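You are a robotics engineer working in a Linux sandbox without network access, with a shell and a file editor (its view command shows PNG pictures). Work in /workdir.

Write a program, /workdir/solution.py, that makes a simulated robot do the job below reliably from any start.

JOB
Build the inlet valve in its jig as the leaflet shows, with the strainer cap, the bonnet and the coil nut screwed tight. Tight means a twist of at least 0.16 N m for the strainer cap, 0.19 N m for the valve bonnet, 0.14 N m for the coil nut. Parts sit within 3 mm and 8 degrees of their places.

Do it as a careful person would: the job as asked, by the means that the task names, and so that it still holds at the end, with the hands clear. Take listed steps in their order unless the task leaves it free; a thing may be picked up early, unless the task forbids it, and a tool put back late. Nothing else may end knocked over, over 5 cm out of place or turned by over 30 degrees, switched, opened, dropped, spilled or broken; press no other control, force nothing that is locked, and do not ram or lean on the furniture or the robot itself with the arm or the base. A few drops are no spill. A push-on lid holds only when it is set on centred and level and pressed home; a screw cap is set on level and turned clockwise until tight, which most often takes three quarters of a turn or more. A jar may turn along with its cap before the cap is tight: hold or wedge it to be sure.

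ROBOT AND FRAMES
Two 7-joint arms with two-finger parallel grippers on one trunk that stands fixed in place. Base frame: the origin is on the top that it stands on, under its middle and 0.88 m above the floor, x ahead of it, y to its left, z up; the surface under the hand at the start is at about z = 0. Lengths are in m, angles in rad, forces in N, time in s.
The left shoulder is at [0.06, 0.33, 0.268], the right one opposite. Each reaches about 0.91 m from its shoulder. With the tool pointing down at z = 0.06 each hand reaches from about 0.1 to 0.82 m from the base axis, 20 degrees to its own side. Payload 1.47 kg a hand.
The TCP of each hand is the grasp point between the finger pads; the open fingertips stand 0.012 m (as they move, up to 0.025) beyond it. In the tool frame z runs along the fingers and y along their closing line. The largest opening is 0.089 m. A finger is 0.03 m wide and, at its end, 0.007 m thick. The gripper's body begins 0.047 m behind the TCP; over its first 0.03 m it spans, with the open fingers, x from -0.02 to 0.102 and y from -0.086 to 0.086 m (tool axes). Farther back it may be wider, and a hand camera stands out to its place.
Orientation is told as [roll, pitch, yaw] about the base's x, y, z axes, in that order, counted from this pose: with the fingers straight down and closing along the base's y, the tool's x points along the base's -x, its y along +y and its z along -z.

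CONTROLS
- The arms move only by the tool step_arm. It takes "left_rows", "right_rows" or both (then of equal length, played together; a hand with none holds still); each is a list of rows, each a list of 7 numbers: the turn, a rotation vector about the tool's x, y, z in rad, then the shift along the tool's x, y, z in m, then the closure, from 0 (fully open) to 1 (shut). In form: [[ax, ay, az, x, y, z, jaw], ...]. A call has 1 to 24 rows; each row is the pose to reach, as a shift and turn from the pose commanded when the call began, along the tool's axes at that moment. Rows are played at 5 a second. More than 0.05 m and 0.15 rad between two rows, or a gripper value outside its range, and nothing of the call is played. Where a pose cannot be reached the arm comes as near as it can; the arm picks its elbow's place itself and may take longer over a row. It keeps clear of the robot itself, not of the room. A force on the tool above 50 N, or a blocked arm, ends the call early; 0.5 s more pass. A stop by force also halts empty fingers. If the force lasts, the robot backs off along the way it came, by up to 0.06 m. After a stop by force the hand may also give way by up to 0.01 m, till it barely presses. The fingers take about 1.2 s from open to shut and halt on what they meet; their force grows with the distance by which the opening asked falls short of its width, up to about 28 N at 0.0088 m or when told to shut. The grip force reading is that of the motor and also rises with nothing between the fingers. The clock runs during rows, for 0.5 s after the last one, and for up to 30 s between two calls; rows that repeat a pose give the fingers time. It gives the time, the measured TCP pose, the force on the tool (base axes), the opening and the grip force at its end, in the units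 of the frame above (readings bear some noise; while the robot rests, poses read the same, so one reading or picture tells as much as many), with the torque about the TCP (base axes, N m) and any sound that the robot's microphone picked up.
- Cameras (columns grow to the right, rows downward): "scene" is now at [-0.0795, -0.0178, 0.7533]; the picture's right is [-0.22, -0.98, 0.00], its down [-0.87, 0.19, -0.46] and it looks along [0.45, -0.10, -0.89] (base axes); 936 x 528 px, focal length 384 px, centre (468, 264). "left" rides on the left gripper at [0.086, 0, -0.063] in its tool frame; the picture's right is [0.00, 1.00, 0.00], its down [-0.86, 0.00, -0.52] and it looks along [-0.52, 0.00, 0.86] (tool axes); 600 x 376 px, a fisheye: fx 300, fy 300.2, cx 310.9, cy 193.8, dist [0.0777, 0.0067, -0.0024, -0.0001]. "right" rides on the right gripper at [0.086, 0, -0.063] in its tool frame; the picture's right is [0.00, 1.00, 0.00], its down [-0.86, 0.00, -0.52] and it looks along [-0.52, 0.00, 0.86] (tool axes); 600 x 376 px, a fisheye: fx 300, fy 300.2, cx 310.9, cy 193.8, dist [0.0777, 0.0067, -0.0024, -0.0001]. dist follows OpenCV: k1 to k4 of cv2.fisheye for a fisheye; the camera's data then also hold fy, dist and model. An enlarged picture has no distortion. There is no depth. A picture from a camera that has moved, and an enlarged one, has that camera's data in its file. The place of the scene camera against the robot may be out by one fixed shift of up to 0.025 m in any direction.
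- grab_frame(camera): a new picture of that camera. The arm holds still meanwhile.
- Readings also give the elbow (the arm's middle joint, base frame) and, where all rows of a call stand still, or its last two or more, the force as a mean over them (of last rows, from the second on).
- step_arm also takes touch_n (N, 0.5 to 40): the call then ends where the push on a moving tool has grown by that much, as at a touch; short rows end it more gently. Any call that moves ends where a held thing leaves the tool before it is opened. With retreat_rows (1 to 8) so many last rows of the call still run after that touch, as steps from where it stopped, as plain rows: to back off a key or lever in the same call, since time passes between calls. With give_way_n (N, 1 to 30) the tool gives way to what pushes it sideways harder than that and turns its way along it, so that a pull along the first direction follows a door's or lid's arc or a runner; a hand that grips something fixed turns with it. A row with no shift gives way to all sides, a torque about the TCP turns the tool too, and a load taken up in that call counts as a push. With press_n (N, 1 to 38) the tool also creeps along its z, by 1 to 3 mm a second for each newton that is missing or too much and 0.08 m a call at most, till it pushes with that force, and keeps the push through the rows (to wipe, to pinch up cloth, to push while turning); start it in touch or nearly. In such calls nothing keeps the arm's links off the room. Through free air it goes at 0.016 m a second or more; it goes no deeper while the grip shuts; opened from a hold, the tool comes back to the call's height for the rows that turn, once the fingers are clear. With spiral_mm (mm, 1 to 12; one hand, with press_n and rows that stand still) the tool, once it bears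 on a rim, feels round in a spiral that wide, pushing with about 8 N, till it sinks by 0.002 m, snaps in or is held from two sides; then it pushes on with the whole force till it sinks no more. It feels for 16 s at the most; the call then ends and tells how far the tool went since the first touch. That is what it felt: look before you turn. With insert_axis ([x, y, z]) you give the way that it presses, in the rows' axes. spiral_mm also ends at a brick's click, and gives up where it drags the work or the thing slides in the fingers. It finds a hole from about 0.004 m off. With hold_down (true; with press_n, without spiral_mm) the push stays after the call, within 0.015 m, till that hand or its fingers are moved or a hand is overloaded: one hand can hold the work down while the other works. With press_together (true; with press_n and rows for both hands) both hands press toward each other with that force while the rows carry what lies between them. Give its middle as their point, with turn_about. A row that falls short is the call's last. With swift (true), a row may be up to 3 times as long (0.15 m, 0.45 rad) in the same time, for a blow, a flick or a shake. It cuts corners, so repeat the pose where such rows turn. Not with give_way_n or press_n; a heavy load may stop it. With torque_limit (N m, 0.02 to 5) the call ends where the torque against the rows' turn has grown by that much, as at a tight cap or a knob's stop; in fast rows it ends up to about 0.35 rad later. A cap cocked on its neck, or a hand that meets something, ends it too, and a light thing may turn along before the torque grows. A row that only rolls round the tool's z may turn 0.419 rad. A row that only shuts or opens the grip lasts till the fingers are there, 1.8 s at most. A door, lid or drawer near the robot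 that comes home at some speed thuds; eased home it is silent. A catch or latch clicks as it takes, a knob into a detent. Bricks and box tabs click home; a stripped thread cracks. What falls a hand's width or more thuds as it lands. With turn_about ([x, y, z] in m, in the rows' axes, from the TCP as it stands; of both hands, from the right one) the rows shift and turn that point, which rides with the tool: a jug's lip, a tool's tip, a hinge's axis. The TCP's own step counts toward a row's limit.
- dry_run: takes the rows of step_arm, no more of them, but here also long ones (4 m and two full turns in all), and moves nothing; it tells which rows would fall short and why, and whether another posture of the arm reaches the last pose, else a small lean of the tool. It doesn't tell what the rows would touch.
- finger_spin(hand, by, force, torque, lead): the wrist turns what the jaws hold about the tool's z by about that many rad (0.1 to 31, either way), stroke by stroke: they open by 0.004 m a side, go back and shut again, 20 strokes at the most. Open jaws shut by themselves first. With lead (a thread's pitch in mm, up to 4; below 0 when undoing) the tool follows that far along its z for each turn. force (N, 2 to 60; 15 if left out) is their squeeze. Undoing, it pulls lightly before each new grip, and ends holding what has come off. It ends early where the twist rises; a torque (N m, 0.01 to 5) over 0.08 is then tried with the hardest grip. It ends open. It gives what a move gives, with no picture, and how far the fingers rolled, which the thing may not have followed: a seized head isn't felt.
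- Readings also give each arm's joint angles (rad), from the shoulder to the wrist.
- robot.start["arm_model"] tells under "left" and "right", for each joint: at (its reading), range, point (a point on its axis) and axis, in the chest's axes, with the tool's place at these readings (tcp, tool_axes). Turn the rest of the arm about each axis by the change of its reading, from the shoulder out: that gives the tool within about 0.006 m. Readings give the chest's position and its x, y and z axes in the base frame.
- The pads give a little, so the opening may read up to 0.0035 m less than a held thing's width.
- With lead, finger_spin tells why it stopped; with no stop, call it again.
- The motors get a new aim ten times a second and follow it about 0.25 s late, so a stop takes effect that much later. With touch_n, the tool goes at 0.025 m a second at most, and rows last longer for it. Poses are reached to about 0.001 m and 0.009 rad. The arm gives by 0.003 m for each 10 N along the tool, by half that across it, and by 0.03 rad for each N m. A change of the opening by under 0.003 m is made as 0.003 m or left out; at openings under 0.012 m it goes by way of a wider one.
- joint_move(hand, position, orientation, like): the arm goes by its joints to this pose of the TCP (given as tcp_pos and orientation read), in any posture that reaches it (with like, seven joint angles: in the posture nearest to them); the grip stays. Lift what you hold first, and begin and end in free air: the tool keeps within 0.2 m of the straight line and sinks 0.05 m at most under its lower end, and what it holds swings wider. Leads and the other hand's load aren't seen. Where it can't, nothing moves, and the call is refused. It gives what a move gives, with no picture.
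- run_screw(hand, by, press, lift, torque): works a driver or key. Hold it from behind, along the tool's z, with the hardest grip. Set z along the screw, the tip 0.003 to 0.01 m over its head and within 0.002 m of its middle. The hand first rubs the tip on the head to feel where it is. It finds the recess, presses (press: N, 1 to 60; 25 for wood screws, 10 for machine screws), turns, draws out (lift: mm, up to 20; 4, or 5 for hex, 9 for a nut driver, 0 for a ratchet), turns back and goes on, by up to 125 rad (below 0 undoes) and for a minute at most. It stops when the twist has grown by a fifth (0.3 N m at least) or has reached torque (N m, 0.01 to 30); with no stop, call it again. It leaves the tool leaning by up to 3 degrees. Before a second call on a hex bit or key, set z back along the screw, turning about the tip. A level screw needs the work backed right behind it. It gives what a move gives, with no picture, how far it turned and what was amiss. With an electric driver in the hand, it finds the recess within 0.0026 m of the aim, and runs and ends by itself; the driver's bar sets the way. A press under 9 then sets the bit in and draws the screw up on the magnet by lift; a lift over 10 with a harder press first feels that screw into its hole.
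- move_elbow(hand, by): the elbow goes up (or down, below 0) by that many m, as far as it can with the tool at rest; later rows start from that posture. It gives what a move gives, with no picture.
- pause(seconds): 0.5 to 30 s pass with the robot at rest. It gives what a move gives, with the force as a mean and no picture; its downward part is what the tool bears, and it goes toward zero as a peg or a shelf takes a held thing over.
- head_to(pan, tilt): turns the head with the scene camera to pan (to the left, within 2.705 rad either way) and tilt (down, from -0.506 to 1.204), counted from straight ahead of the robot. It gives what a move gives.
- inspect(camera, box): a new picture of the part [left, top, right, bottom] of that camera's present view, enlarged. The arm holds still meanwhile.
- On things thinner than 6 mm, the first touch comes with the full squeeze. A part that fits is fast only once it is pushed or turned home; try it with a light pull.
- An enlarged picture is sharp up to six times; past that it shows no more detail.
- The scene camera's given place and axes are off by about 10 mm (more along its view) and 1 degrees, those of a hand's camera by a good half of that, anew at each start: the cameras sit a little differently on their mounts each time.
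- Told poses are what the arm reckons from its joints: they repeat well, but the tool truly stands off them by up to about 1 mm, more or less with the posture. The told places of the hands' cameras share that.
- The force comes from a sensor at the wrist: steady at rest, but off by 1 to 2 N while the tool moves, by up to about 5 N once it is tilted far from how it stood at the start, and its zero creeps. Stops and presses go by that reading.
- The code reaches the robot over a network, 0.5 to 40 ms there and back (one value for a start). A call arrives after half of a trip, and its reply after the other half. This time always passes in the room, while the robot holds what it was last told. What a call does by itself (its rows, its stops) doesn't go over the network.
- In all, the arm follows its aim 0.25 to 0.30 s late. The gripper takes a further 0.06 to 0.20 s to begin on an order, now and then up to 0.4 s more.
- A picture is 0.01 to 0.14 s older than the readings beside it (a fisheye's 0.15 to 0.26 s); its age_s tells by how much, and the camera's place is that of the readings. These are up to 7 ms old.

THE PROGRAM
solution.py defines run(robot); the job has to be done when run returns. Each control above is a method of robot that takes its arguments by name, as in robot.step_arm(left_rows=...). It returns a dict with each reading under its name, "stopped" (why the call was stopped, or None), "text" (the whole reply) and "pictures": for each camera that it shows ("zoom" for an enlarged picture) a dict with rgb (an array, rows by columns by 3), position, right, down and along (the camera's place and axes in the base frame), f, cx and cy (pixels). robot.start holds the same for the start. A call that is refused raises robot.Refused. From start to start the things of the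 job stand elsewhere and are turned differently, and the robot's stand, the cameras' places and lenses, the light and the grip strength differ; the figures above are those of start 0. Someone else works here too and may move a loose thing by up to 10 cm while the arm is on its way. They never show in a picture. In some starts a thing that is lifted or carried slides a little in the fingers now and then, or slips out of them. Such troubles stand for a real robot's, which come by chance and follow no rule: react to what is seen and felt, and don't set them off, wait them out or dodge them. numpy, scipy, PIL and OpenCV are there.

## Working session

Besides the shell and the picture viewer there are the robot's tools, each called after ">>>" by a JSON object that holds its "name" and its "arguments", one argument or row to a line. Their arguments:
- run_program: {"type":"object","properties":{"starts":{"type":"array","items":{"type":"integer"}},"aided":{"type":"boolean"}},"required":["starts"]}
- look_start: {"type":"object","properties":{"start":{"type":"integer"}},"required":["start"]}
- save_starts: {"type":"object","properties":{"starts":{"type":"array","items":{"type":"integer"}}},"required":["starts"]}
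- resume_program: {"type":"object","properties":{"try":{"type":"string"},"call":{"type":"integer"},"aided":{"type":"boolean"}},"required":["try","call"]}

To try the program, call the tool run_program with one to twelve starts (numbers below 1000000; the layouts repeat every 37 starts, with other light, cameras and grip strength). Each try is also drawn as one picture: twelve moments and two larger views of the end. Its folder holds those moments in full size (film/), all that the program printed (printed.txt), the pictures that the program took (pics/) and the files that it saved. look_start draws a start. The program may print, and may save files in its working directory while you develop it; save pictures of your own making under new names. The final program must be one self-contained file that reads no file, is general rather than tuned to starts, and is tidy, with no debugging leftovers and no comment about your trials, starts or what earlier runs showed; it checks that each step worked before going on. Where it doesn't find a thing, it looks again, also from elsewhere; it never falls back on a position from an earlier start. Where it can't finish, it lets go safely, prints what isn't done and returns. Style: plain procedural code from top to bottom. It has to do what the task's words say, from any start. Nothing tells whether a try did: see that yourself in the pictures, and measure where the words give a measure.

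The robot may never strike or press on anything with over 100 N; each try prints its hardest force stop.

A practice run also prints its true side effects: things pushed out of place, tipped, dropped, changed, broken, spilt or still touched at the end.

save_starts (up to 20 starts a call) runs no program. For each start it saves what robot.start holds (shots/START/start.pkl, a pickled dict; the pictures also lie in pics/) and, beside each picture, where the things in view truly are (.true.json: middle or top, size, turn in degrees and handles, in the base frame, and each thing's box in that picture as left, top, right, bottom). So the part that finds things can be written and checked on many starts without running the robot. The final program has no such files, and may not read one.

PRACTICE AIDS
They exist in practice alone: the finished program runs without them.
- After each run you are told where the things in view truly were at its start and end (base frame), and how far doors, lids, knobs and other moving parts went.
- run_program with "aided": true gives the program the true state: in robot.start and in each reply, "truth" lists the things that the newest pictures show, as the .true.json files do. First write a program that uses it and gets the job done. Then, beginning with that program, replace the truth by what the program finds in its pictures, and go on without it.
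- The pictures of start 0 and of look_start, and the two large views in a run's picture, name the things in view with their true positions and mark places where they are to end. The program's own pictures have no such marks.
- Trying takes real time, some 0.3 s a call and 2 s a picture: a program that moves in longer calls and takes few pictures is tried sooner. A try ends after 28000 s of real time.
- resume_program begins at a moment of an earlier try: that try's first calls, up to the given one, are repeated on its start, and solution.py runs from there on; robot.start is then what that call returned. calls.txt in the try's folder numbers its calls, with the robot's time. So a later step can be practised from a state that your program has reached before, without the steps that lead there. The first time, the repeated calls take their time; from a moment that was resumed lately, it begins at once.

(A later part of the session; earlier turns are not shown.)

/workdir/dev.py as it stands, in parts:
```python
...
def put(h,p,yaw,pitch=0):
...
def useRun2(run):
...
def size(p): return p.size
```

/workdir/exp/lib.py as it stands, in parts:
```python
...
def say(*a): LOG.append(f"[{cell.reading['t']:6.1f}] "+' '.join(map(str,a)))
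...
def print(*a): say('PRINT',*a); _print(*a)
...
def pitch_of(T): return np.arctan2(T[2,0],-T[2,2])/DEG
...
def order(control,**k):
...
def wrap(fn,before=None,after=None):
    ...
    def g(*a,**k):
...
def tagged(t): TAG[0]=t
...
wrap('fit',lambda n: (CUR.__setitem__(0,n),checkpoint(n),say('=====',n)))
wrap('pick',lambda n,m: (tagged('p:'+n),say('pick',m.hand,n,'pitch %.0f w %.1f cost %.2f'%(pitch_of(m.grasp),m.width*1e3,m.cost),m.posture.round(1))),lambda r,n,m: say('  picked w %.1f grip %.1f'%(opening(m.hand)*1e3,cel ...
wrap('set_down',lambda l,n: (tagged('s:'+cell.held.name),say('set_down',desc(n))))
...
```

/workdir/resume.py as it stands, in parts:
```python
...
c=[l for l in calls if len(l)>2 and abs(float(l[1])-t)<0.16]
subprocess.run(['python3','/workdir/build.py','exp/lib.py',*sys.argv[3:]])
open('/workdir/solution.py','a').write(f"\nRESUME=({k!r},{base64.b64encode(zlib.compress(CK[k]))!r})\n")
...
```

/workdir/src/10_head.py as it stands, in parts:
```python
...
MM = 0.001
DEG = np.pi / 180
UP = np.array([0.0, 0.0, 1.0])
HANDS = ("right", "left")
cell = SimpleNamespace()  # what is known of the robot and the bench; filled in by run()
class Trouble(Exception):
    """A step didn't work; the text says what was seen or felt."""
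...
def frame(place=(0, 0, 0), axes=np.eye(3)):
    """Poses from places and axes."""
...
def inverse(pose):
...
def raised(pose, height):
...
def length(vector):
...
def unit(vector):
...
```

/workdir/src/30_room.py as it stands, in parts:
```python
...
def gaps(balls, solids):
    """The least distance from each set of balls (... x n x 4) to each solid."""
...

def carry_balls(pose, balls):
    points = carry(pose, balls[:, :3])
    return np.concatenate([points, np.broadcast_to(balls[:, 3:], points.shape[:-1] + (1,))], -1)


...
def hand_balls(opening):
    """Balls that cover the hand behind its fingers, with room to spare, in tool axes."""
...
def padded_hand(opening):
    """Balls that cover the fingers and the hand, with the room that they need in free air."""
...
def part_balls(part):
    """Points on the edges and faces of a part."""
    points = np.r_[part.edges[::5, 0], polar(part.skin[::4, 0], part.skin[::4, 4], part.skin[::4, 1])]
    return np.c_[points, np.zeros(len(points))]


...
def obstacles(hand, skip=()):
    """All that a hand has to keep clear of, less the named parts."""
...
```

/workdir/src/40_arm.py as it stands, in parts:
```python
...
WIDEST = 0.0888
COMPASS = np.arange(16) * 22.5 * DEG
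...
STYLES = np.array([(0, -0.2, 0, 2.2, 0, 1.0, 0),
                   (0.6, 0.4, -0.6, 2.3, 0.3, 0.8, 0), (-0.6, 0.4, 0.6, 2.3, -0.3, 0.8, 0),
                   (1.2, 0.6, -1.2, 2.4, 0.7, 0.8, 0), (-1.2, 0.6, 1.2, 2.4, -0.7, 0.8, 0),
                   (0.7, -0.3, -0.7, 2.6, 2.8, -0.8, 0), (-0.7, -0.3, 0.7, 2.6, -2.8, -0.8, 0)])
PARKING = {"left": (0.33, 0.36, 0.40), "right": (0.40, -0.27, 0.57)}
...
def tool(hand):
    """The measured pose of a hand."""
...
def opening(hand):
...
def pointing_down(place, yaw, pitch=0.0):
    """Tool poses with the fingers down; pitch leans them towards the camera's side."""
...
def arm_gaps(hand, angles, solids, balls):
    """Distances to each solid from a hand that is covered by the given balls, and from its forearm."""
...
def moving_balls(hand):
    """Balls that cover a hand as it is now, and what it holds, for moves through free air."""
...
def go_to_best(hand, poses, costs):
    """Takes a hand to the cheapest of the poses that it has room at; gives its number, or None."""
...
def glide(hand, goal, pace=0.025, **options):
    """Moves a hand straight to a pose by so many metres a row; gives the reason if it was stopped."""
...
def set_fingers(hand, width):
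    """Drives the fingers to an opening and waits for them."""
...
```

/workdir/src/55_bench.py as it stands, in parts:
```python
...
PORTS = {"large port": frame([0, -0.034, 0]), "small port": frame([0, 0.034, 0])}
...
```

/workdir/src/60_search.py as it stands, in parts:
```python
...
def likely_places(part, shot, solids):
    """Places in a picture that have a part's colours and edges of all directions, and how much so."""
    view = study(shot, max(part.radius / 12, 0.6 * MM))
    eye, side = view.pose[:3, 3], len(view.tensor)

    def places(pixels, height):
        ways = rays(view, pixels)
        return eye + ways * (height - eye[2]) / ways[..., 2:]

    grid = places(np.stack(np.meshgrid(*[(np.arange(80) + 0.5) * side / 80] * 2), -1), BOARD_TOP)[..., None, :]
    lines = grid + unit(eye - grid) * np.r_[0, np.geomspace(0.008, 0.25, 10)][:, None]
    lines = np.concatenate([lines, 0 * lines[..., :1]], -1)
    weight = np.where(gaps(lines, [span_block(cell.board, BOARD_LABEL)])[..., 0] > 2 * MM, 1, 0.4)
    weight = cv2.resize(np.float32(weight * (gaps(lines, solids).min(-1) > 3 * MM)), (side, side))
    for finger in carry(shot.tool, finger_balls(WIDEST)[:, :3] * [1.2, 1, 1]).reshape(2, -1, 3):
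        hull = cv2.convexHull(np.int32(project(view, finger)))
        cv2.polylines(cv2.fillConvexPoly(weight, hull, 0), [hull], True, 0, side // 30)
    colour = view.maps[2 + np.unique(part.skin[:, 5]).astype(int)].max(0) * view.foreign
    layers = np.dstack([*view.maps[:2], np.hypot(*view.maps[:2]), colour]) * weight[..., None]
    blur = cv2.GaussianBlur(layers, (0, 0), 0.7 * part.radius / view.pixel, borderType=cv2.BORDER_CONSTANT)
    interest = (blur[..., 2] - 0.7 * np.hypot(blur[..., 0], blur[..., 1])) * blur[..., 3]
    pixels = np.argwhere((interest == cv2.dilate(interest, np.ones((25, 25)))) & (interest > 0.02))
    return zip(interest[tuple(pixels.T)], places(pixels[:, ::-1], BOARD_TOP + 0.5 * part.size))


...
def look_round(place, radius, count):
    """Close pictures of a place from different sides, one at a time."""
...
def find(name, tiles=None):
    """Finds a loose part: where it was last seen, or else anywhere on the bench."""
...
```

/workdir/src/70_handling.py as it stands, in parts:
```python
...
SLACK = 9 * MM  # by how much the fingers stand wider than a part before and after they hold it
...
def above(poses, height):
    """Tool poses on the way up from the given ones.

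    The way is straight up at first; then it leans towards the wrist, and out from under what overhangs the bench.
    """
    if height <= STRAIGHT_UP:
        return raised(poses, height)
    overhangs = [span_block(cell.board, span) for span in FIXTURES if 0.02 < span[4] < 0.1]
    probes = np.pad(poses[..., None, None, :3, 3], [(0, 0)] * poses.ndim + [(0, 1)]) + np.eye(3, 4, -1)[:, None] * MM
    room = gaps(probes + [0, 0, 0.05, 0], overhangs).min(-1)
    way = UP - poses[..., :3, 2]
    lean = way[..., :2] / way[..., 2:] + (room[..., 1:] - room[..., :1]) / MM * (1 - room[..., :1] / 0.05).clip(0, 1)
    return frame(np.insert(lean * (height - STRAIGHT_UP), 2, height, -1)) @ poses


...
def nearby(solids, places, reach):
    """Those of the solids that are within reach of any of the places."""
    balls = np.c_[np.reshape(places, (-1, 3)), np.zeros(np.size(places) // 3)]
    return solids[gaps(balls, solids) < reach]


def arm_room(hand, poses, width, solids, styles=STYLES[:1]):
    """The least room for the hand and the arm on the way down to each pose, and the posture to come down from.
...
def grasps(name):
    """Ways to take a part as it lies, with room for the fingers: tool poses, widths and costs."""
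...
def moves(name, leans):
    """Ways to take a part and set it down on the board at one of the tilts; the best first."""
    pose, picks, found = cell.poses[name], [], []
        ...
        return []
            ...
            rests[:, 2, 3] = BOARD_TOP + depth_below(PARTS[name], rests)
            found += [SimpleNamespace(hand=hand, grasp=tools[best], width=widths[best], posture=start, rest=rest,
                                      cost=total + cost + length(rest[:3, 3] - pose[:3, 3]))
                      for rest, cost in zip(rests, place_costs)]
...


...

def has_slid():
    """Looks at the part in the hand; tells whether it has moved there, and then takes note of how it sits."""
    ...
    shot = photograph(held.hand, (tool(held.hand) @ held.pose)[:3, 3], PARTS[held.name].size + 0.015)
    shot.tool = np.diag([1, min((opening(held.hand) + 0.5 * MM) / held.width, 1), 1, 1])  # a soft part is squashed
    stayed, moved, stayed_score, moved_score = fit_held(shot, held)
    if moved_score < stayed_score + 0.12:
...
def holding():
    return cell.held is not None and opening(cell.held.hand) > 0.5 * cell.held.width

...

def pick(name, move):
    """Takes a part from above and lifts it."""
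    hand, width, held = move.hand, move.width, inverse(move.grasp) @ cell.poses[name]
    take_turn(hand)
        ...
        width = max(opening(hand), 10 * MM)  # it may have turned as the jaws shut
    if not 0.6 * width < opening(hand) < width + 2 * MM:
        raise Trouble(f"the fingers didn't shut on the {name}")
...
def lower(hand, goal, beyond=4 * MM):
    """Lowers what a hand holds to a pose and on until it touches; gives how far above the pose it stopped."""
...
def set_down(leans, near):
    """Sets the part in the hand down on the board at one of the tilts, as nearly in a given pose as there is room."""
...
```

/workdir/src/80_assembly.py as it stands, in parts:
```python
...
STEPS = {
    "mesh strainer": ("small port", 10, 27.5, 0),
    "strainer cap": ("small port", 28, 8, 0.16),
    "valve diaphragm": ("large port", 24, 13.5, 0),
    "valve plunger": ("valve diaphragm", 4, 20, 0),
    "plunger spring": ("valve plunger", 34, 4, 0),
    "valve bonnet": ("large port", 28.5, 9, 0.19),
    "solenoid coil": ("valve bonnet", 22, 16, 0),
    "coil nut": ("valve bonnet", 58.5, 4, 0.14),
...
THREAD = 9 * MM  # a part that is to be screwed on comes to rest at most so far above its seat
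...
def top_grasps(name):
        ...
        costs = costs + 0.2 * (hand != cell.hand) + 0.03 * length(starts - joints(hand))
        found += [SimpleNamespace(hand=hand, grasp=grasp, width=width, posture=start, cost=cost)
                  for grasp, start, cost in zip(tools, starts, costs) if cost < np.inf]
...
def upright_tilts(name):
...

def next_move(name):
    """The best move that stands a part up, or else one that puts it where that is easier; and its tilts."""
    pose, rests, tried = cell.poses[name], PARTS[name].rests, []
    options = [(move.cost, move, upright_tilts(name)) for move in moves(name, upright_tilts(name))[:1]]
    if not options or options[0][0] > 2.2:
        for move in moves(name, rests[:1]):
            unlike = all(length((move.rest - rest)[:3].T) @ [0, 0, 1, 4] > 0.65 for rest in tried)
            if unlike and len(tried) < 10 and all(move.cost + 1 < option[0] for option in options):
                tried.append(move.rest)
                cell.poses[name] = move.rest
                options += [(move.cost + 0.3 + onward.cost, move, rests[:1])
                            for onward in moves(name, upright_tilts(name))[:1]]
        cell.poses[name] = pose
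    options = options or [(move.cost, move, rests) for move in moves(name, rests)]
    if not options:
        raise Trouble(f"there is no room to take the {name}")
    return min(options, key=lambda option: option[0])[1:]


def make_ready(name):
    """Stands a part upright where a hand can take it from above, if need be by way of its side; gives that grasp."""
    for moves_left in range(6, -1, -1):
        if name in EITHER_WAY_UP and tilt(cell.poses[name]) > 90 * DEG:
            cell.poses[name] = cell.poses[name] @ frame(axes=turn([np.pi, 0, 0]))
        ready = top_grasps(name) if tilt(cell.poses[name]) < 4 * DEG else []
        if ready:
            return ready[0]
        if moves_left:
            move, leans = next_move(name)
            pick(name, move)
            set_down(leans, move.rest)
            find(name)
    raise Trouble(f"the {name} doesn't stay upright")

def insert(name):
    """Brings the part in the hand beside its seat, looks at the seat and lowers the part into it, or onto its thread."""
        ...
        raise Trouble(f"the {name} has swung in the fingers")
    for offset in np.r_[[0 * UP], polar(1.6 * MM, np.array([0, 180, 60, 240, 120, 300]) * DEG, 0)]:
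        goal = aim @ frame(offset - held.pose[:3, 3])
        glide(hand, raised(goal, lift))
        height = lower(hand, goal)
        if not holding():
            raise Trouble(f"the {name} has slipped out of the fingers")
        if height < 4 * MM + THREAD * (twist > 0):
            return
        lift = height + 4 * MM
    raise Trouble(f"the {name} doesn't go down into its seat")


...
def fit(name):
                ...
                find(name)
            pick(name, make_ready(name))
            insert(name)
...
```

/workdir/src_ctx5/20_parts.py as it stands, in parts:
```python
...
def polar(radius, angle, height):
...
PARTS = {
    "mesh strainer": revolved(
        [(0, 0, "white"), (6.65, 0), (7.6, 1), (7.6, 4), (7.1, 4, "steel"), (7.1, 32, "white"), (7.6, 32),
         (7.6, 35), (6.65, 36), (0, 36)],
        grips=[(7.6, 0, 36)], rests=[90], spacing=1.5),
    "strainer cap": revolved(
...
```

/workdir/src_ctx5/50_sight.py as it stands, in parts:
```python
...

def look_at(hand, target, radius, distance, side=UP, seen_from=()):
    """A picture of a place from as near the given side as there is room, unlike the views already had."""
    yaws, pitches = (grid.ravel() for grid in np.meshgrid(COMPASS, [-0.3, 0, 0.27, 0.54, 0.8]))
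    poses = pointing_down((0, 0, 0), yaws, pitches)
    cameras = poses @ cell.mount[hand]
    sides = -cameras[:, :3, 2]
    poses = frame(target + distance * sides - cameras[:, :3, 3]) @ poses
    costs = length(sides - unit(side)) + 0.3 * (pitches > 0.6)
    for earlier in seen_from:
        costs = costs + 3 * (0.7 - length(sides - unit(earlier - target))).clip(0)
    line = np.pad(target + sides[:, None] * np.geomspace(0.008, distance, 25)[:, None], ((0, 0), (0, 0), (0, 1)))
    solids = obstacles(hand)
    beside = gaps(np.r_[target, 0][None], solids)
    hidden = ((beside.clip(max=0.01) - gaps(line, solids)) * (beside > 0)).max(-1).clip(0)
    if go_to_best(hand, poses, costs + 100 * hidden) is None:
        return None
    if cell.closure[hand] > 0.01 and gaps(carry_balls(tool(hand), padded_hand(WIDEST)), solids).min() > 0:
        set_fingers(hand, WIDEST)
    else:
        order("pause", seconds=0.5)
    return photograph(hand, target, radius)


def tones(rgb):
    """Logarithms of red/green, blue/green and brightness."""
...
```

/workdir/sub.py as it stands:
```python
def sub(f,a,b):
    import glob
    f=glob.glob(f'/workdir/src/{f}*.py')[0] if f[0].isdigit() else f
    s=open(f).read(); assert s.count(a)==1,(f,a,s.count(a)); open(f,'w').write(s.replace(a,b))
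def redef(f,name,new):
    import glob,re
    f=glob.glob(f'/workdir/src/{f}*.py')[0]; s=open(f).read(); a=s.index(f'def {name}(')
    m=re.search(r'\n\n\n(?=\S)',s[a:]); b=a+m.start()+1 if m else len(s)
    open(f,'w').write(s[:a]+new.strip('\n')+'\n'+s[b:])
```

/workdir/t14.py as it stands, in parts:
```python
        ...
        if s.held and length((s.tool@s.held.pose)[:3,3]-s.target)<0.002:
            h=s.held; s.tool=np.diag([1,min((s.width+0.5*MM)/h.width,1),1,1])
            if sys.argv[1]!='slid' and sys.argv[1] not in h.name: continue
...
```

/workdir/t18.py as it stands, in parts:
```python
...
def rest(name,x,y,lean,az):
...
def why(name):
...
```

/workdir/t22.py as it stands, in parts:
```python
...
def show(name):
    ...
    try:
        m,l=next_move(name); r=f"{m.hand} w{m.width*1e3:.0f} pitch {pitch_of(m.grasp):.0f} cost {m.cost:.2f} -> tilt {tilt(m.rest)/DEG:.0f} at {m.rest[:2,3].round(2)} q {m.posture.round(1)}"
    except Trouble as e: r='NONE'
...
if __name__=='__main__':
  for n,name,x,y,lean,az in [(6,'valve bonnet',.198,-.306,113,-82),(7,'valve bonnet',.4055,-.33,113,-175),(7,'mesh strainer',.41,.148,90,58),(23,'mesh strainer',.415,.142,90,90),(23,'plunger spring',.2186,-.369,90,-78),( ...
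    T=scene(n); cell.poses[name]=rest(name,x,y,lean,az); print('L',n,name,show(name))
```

View /workdir/pics/a.png

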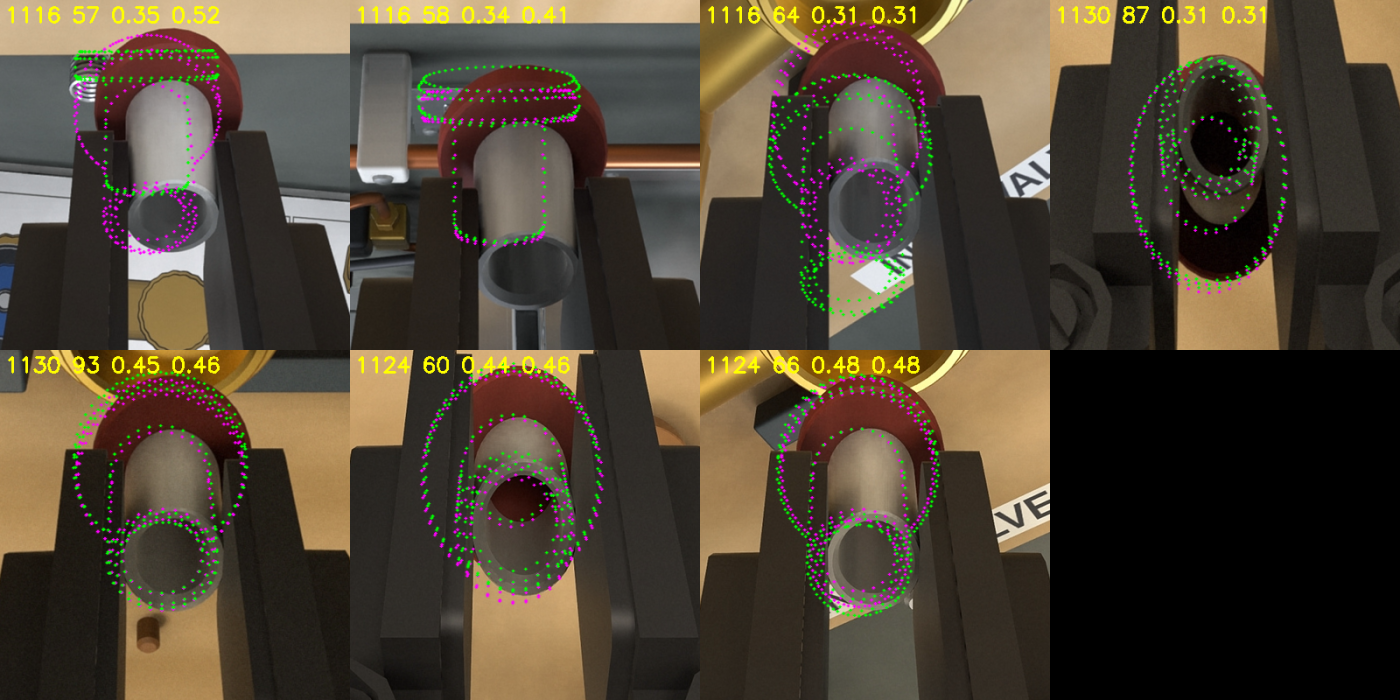

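```bash
cd /workdir && python3 - <<'E'
from sub import *
sub('70','''    shot.tool = np.diag([1, min((opening(held.hand) + 0.5 * MM) / held.width, 1), 1, 1])  # a soft part is squashed
''','''    shot.tool = squashing(held.hand, min((opening(held.hand) + 0.5 * MM) / held.width, 1))
''')
sub('70','''def has_slid():''','''def squashing(hand, share):
    """The tool pose for a picture in tool axes, in which a soft part looks squashed to a share of its width."""
    mount, scale = cell.mount[hand], np.array([1, share, 1])
    return frame(mount[:3, 3] / scale, scale[:, None] * mount[:3, :3]) @ inverse(mount)


def has_slid():''')
sub('70','0.6 * width < opening(hand) <','0.45 * width < opening(hand) <')
sub('70','opening(cell.held.hand) > 0.5 * cell.held.width','opening(cell.held.hand) > 0.35 * cell.held.width')
sub('t14.py',"s.tool=np.diag([1,min((s.width+0.5*MM)/h.width,1),1,1])","s.tool=squashing(h.hand,min((s.width+0.5*MM)/h.width,1))")
E
python3 t14.py "valve diaphragm" 031_start1116 031_start1130 031_start1124 031_start1126
cat > t26.py <<'E'
from t22 import *
S,T=useRun2('031_start1117'); cell.fitted=list(PORTS)
def photograph(*a): return NS(tool=tool(cell.hand),hand=cell.hand)
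_route=route
def route(h,g,s):
    r=_route(h,g,s); print('route',h,g.round(2),r is not None, arm_gaps(h,g,s,moving_balls(h)).min().round(3)); return r
for h in HANDS: put(h,PARKING[h],0.,0.3)
cell.robot.step_arm=lambda **k: cell.robot.r
print(len(list(look_round(np.array([0.4108,0.1478,0.0076]),0.04,3))))
S,T=useRun2('031_start1145'); cell.fitted=list(STEPS)[:4]; name='plunger spring'
print(cell.board[:3,3],cell.poses[name][:3,3],len(grasps(name)[0])); why(name) if 0 else None
tools,widths,costs=grasps(name)
for h in HANDS:
  for w in np.unique(widths):
    k=np.flatnonzero(widths==w); r,q=arm_room(h,tools[k],w,obstacles(h,[name]),STYLES); g=gaps(carry_balls(tools[k],hand_balls(w+SLACK)),obstacles(h,[name]))
    p=np.array([pitch_of(t) for t in tools[k]]).round()
    print(h,round(w*1e3),[(int(a),round(r[p==a].max()*1e3),int(g[p==a][r[p==a].argmax()].argmin()),round(float(costs[k][p==a].min()),1)) for a in np.unique(p)])
E
python3 t26.py
```

```text
Traceback (most recent call last):
  File "/workdir/t26.py", line 7, in <module>
    for h in HANDS: put(h,PARKING[h],0.,0.3)
                    ~~~^^^^^^^^^^^^^^^^^^^^^
  File "/workdir/dev.py", line 41, in put
    q,ok=postures(h,pointing_down(p,yaw,pitch)); assert ok; cell.reading=cell.robot.setq(h,q); cell.aim[h]=tool(h)
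                                                        ^^
AssertionError
```

View /workdir/pics/a.png

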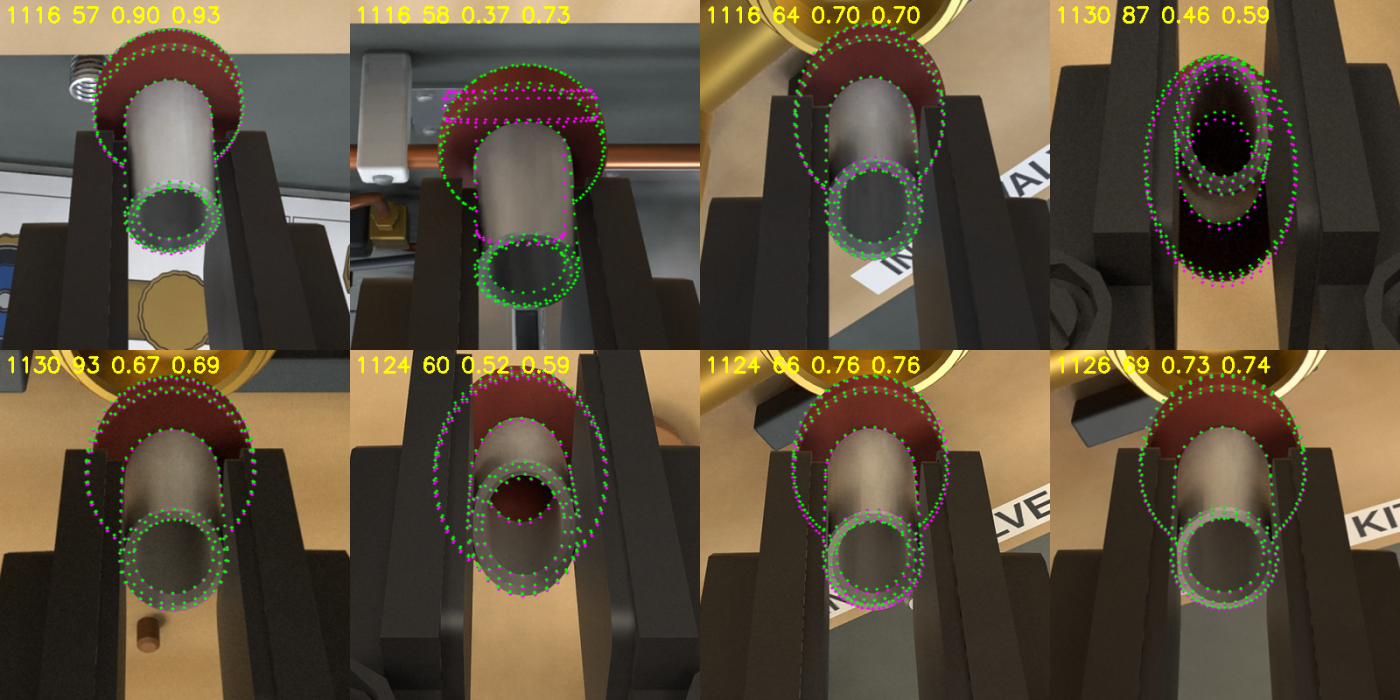

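```bash
cd /workdir && sed -i 's/^for h in HANDS: put(h,PARKING\[h\],0.,0.3)/for h in HANDS: put(h,PARKING[h],1.0 if h=="left" else -1.0,0.3)/' t26.py && python3 t26.py
```

```text
0
[ 0.3003 -0.1203  0.    ] [ 0.3118 -0.387   0.0059] 127
right 12 [(-45, -22, 0, 1.5), (-40, -11, 37, 1.6), (-30, -15, 37, 1.7), (-25, -14, 37, 1.4), (-20, -6, 37, 1.5), (-15, -3, 37, 0.7), (-10, 0, 6, 0.4), (-5, -9, 6, 0.3), (0, -24, 6, 0.2), (5, -10, 6, 0.3), (10, -6, 9, 0.4), (15, -7, 9, 1.0), (20, -7, 9, 1.5), (25, -58, 8, 1.5), (30, -19, 9, 2.2), (35, -10, 9, 1.7), (40, -4, 37, 1.6), (45, 1, 37, 1.6), (50, -9, 37, 1.6), (55, -12, 37, 1.5), (60, -13, 37, 1.5), (65, -19, 37, 1.4), (70, -28, 37, 1.3)]
right 18 [(-5, -14, 6, 2.0)]
left 12 [(-45, -22, 0, 1.5), (-40, -11, 37, 1.6), (-30, -15, 37, 1.7), (-25, -14, 37, 1.4), (-20, -6, 37, 1.5), (-15, 1, 37, 0.7), (-10, 0, 6, 0.4), (-5, -9, 6, 0.3), (0, -24, 6, 0.2), (5, -10, 6, 0.3), (10, -6, 9, 0.4), (15, -7, 9, 1.0), (20, -7, 9, 1.5), (25, -58, 8, 1.5), (30, -19, 9, 2.2), (35, -10, 9, 1.7), (40, -4, 37, 1.6), (45, 1, 37, 1.6), (50, -9, 37, 1.6), (55, -12, 37, 1.5), (60, -13, 37, 1.5), (65, -19, 37, 1.4), (70, -28, 37, 1.3)]
left 18 [(-5, -14, 6, 2.0)]
```

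```bash
cd /workdir && python3 - <<'E'
from sub import *
redef('50','look_at','''
def look_at(hand, target, radius, distance, side=UP, seen_from=()):
    """A picture of a place from as near the given side and distance as there is room, unlike the views already had."""
    grid = np.meshgrid(COMPASS, [-0.3, 0, 0.27, 0.54, 0.8], distance + np.array([0, 0.02, 0.07]))
    yaws, pitches, distances = (values.ravel() for values in grid)
    poses = pointing_down((0, 0, 0), yaws, pitches)
    cameras = poses @ cell.mount[hand]
    sides = -cameras[:, :3, 2]
    poses = frame(target + distances[:, None] * sides - cameras[:, :3, 3]) @ poses
    costs = length(sides - unit(side)) + 0.3 * (pitches > 0.6) + 8 * (distances - distance)
    for earlier in seen_from:
        costs = costs + 3 * (0.7 - length(sides - unit(earlier - target))).clip(0)
    lines = target + sides[:, None] * np.geomspace(0.008, distance, 25)[:, None]
    solids = obstacles(hand)
    beside = gaps(dots(target[None]), solids)
    hidden = ((beside.clip(max=0.01) - gaps(dots(lines), solids)) * (beside > 0)).max(-1).clip(0)
    if go_to_best(hand, poses, costs + 100 * hidden) is None:
        return None
    if cell.closure[hand] > 0.01 and gaps(carry_balls(tool(hand), padded_hand(WIDEST)), solids).min() > 0:
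        set_fingers(hand, WIDEST)
    else:
        order("pause", seconds=0.5)
    return photograph(hand, target, radius)
''')
sub('30','''def carry_balls(''','''def dots(points):
    """Points as balls of no size."""
    return np.insert(points, 3, 0, -1)


def carry_balls(''')
sub('30','''    points = np.r_[part.edges[::5, 0], polar(part.skin[::4, 0], part.skin[::4, 4], part.skin[::4, 1])]
    return np.c_[points, np.zeros(len(points))]''','''    return dots(np.r_[part.edges[::5, 0], polar(part.skin[::4, 0], part.skin[::4, 4], part.skin[::4, 1])])''')
sub('60','''    lines = grid + unit(eye - grid) * np.r_[0, np.geomspace(0.008, 0.25, 10)][:, None]
    lines = np.concatenate([lines, 0 * lines[..., :1]], -1)
''','''    lines = dots(grid + unit(eye - grid) * np.r_[0, np.geomspace(0.008, 0.25, 10)][:, None])
''')
sub('70','''    balls = np.c_[np.reshape(places, (-1, 3)), np.zeros(np.size(places) // 3)]
    return solids[gaps(balls, solids) < reach]''','''    return solids[gaps(dots(np.reshape(places, (-1, 3))), solids) < reach]''')
sub('70','''    probes = np.pad(poses[..., None, None, :3, 3], [(0, 0)] * poses.ndim + [(0, 1)]) + np.eye(3, 4, -1)[:, None] * MM
    room = gaps(probes + [0, 0, 0.05, 0], overhangs).min(-1)
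''','''    room = gaps(dots(poses[..., None, None, :3, 3] + 0.05 * UP + np.eye(3, k=-1)[:, None] * MM), overhangs).min(-1)
''')
sub('70','SimpleNamespace(hand=hand, grasp=tools[best], width=widths[best], posture=start, rest=rest,\n                                      cost=','SimpleNamespace(name=name, hand=hand, grasp=tools[best], width=widths[best], posture=start,\n                                      leans=leans, rest=rest,\n                                      cost=')
sub('70','''def pick(name, move):
    """Takes a part from above and lifts it."""
    hand, width, held = move.hand, move.width, inverse(move.grasp) @ cell.poses[name]''','''def pick(move):
    """Takes a part from above and lifts it."""
    name, hand, width, held = move.name, move.hand, move.width, inverse(move.grasp) @ cell.poses[move.name]''')
sub('80','SimpleNamespace(hand=hand, grasp=grasp','SimpleNamespace(name=name, hand=hand, grasp=grasp')
redef('80','next_move','''
def next_move(name):
    """The best move that stands a part up, or else one that puts it where that is easier; None if there is none."""
    pose, rests, tried = cell.poses[name], PARTS[name].rests, []
    options = [(move.cost, move) for move in moves(name, upright_tilts(name))[:1]]
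    if not options or options[0][0] > 2.2:
        for move in moves(name, rests[:1]):
            unlike = all(length((move.rest - rest)[:3].T) @ [0, 0, 1, 4] > 0.65 for rest in tried)
            if unlike and len(tried) < 10 and all(move.cost + 1 < cost for cost, _ in options):
                tried.append(move.rest)
                cell.poses[name] = move.rest
                options += [(move.cost + 0.3 + onward.cost, move) for onward in moves(name, upright_tilts(name))[:1]]
        cell.poses[name] = pose
    options = options or [(move.cost, move) for move in moves(name, rests)]
    return min(options, key=lambda option: option[0])[1] if options else None


def clearing_move(name):
    """A move that takes away a loose part which keeps the hands from the named one."""
    known, place = dict(cell.poses), cell.poses[name][:3, 3]
    loose = [other for other in known if other != name and other not in cell.fitted]
    for other in sorted(loose, key=lambda other: length(known[other][:3, 3] - place))[:3]:
        del cell.poses[other]
        if moves(name, np.r_[0, PARTS[name].rests]):
            cell.poses.update(known)
            away = moves(other, np.r_[0, PARTS[other].rests])
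            if away:
                return min(away, key=lambda move: move.cost - 5 * min(length(move.rest[:3, 3] - place), 0.3))
    cell.poses.update(known)
    raise Trouble(f"there is no room to take the {name}")
''')
sub('80','''            move, leans = next_move(name)
            pick(name, move)
            set_down(leans, move.rest)
            find(name)
''','''            move = next_move(name) or clearing_move(name)
            pick(move)
            set_down(move.leans, move.rest)
            find(move.name)
''')
sub('80','pick(name, make_ready(name))','pick(make_ready(name))')
sub('80','''    for offset in np.r_[[0 * UP], polar(1.6 * MM, np.array([0, 180, 60, 240, 120, 300]) * DEG, 0)]:
        goal = aim @ frame(offset - held.pose[:3, 3])
        glide(hand, raised(goal, lift))
        height = lower(hand, goal)
        if not holding():
            raise Trouble(f"the {name} has slipped out of the fingers")
        if height < 4 * MM + THREAD * (twist > 0):
            return
        lift = height + 4 * MM
    raise Trouble(f"the {name} doesn't go down into its seat")
''','''    offsets = [0 * UP, *polar(1.6 * MM, np.array([0, 180, 60, 240, 120, 300]) * DEG, 0)]
    while offsets and holding():
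        offset = offsets.pop(0)
        goal = aim @ frame(offset - held.pose[:3, 3])
        glide(hand, raised(goal, lift))
        height = lower(hand, goal)
        if height < 4 * MM + THREAD * (twist > 0) and holding():
            if not (twist and offset.any()):
                return
            offsets = [0 * UP]  # it has passed what was in its way, and goes onto the middle of its thread
        lift = height + 4 * MM
    raise Trouble(f"the {name} doesn't go down into its seat")
''')
sub('exp/lib.py',"wrap('pick',lambda n,m: (tagged('p:'+n),say('pick',m.hand,n,","wrap('pick',lambda m: (tagged('p:'+m.name),say('pick',m.hand,m.name,")
sub('exp/lib.py',"lambda r,n,m: say('  picked","lambda r,m: say('  picked")
sub('t22.py','m,l=next_move(name); r=f"','m=next_move(name) or clearing_move(name); r=f"{m.name[-6:] if m.name!=name else str()} ')
E
cat > t26.py <<'E'
from t22 import *
S,T=useRun2('031_start1117'); cell.fitted=list(PORTS)
def photograph(*a): return NS(tool=tool(cell.hand),hand=cell.hand)
for h in HANDS: put(h,PARKING[h],1.0 if h=="left" else -1.0,0.3)
cell.robot.step_arm=lambda **k: cell.robot.r
p=np.array([0.4108,0.1478,0.0076])
print([((s.tool@cell.mount[s.hand])[:3,3]-p).round(3) for s in look_round(p,0.04,3)])
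S,T=useRun2('031_start1145'); cell.fitted=list(STEPS)[:4]+list(PORTS); name='plunger spring'
print(show(name)); del cell.poses['solenoid coil']; print(show(name))
E
python3 t26.py
```

```text
Traceback (most recent call last):
  File "/workdir/t26.py", line 7, in <module>
    print([((s.tool@cell.mount[s.hand])[:3,3]-p).round(3) for s in look_round(p,0.04,3)])
                                                                   ~~~~~~~~~~^^^^^^^^^^
  File "/workdir/src/60_search.py", line 135, in look_round
    shot = look_at(hand, place, radius, 0.17, polar(0.5, np.arctan2(aside[1], aside[0]), 0.86), eyes)
  File "/workdir/src/50_sight.py", line 50, in look_at
    return photograph(hand, target, radius)
  File "/workdir/src/50_sight.py", line 23, in photograph
    picture = order("inspect", camera=hand, box=box)["pictures"]["zoom"]
              ~~~~~^^^^^^^^^^^^^^^^^^^^^^^^^^^^^^^^^
  File "/workdir/src/40_arm.py", line 21, in order
    reply = getattr(cell.robot, control)(**arguments)
            ~~~~~~~^^^^^^^^^^^^^^^^^^^^^
AttributeError: 'Fake' object has no attribute 'inspect'
```

```bash
cd /workdir && python3 - <<'E'
from sub import *
sub('t26.py',"def photograph(*a): return NS(tool=tool(cell.hand),hand=cell.hand)","import dev; dev.photograph=lambda *a: NS(tool=tool(cell.hand),hand=cell.hand)")
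E
python3 t26.py
```

```text
[array([-0.001, -0.141,  0.127]), array([ 0.001, -0.001,  0.24 ]), array([ 0.125, -0.127,  0.161])]
d coil right w42 pitch 0 cost 0.40 -> tilt 0 at [ 0.37 -0.  ] q [ 0.2 -0.7 -0.   3.   0.   0.9 -0.6] 4s
 right w12 pitch 60 cost 3.19 -> tilt 14 at [ 0.34 -0.24] q [ 1.7  0.1 -1.1  2.6 -0.7  1.3  2.7] 1s
```

```bash
cd /workdir && wc -l src/*.py && cat build.py && ls runs | tail -20 && df -h . | tail -1
```

```text
   94 src/10_head.py
  160 src/20_parts.py
  169 src/30_room.py
  231 src/40_arm.py
  127 src/50_sight.py
   76 src/52_fit.py
   94 src/55_bench.py
  164 src/60_search.py
  335 src/70_handling.py
  248 src/80_assembly.py
 1698 total
import sys,glob
s=''.join(open(f).read() for f in sorted(glob.glob('/workdir/src/*.py')))
for f in sys.argv[1:]: s+='\n'+open(f).read()
open('/workdir/solution.py','w').write(s.rstrip()+'\n')
024_start1122
024_start1124
028_start1110
028_start1111
028_start1113
028_start1114
028_start1116
028_start1118
028_start1119
028_start1121
029_start7
030_start1112
031_start1116
031_start1117
031_start1124
031_start1126
031_start1130
031_start1133
031_start1141
031_start1145
/dev/vda        252G  4.5G   77G   6% /
```

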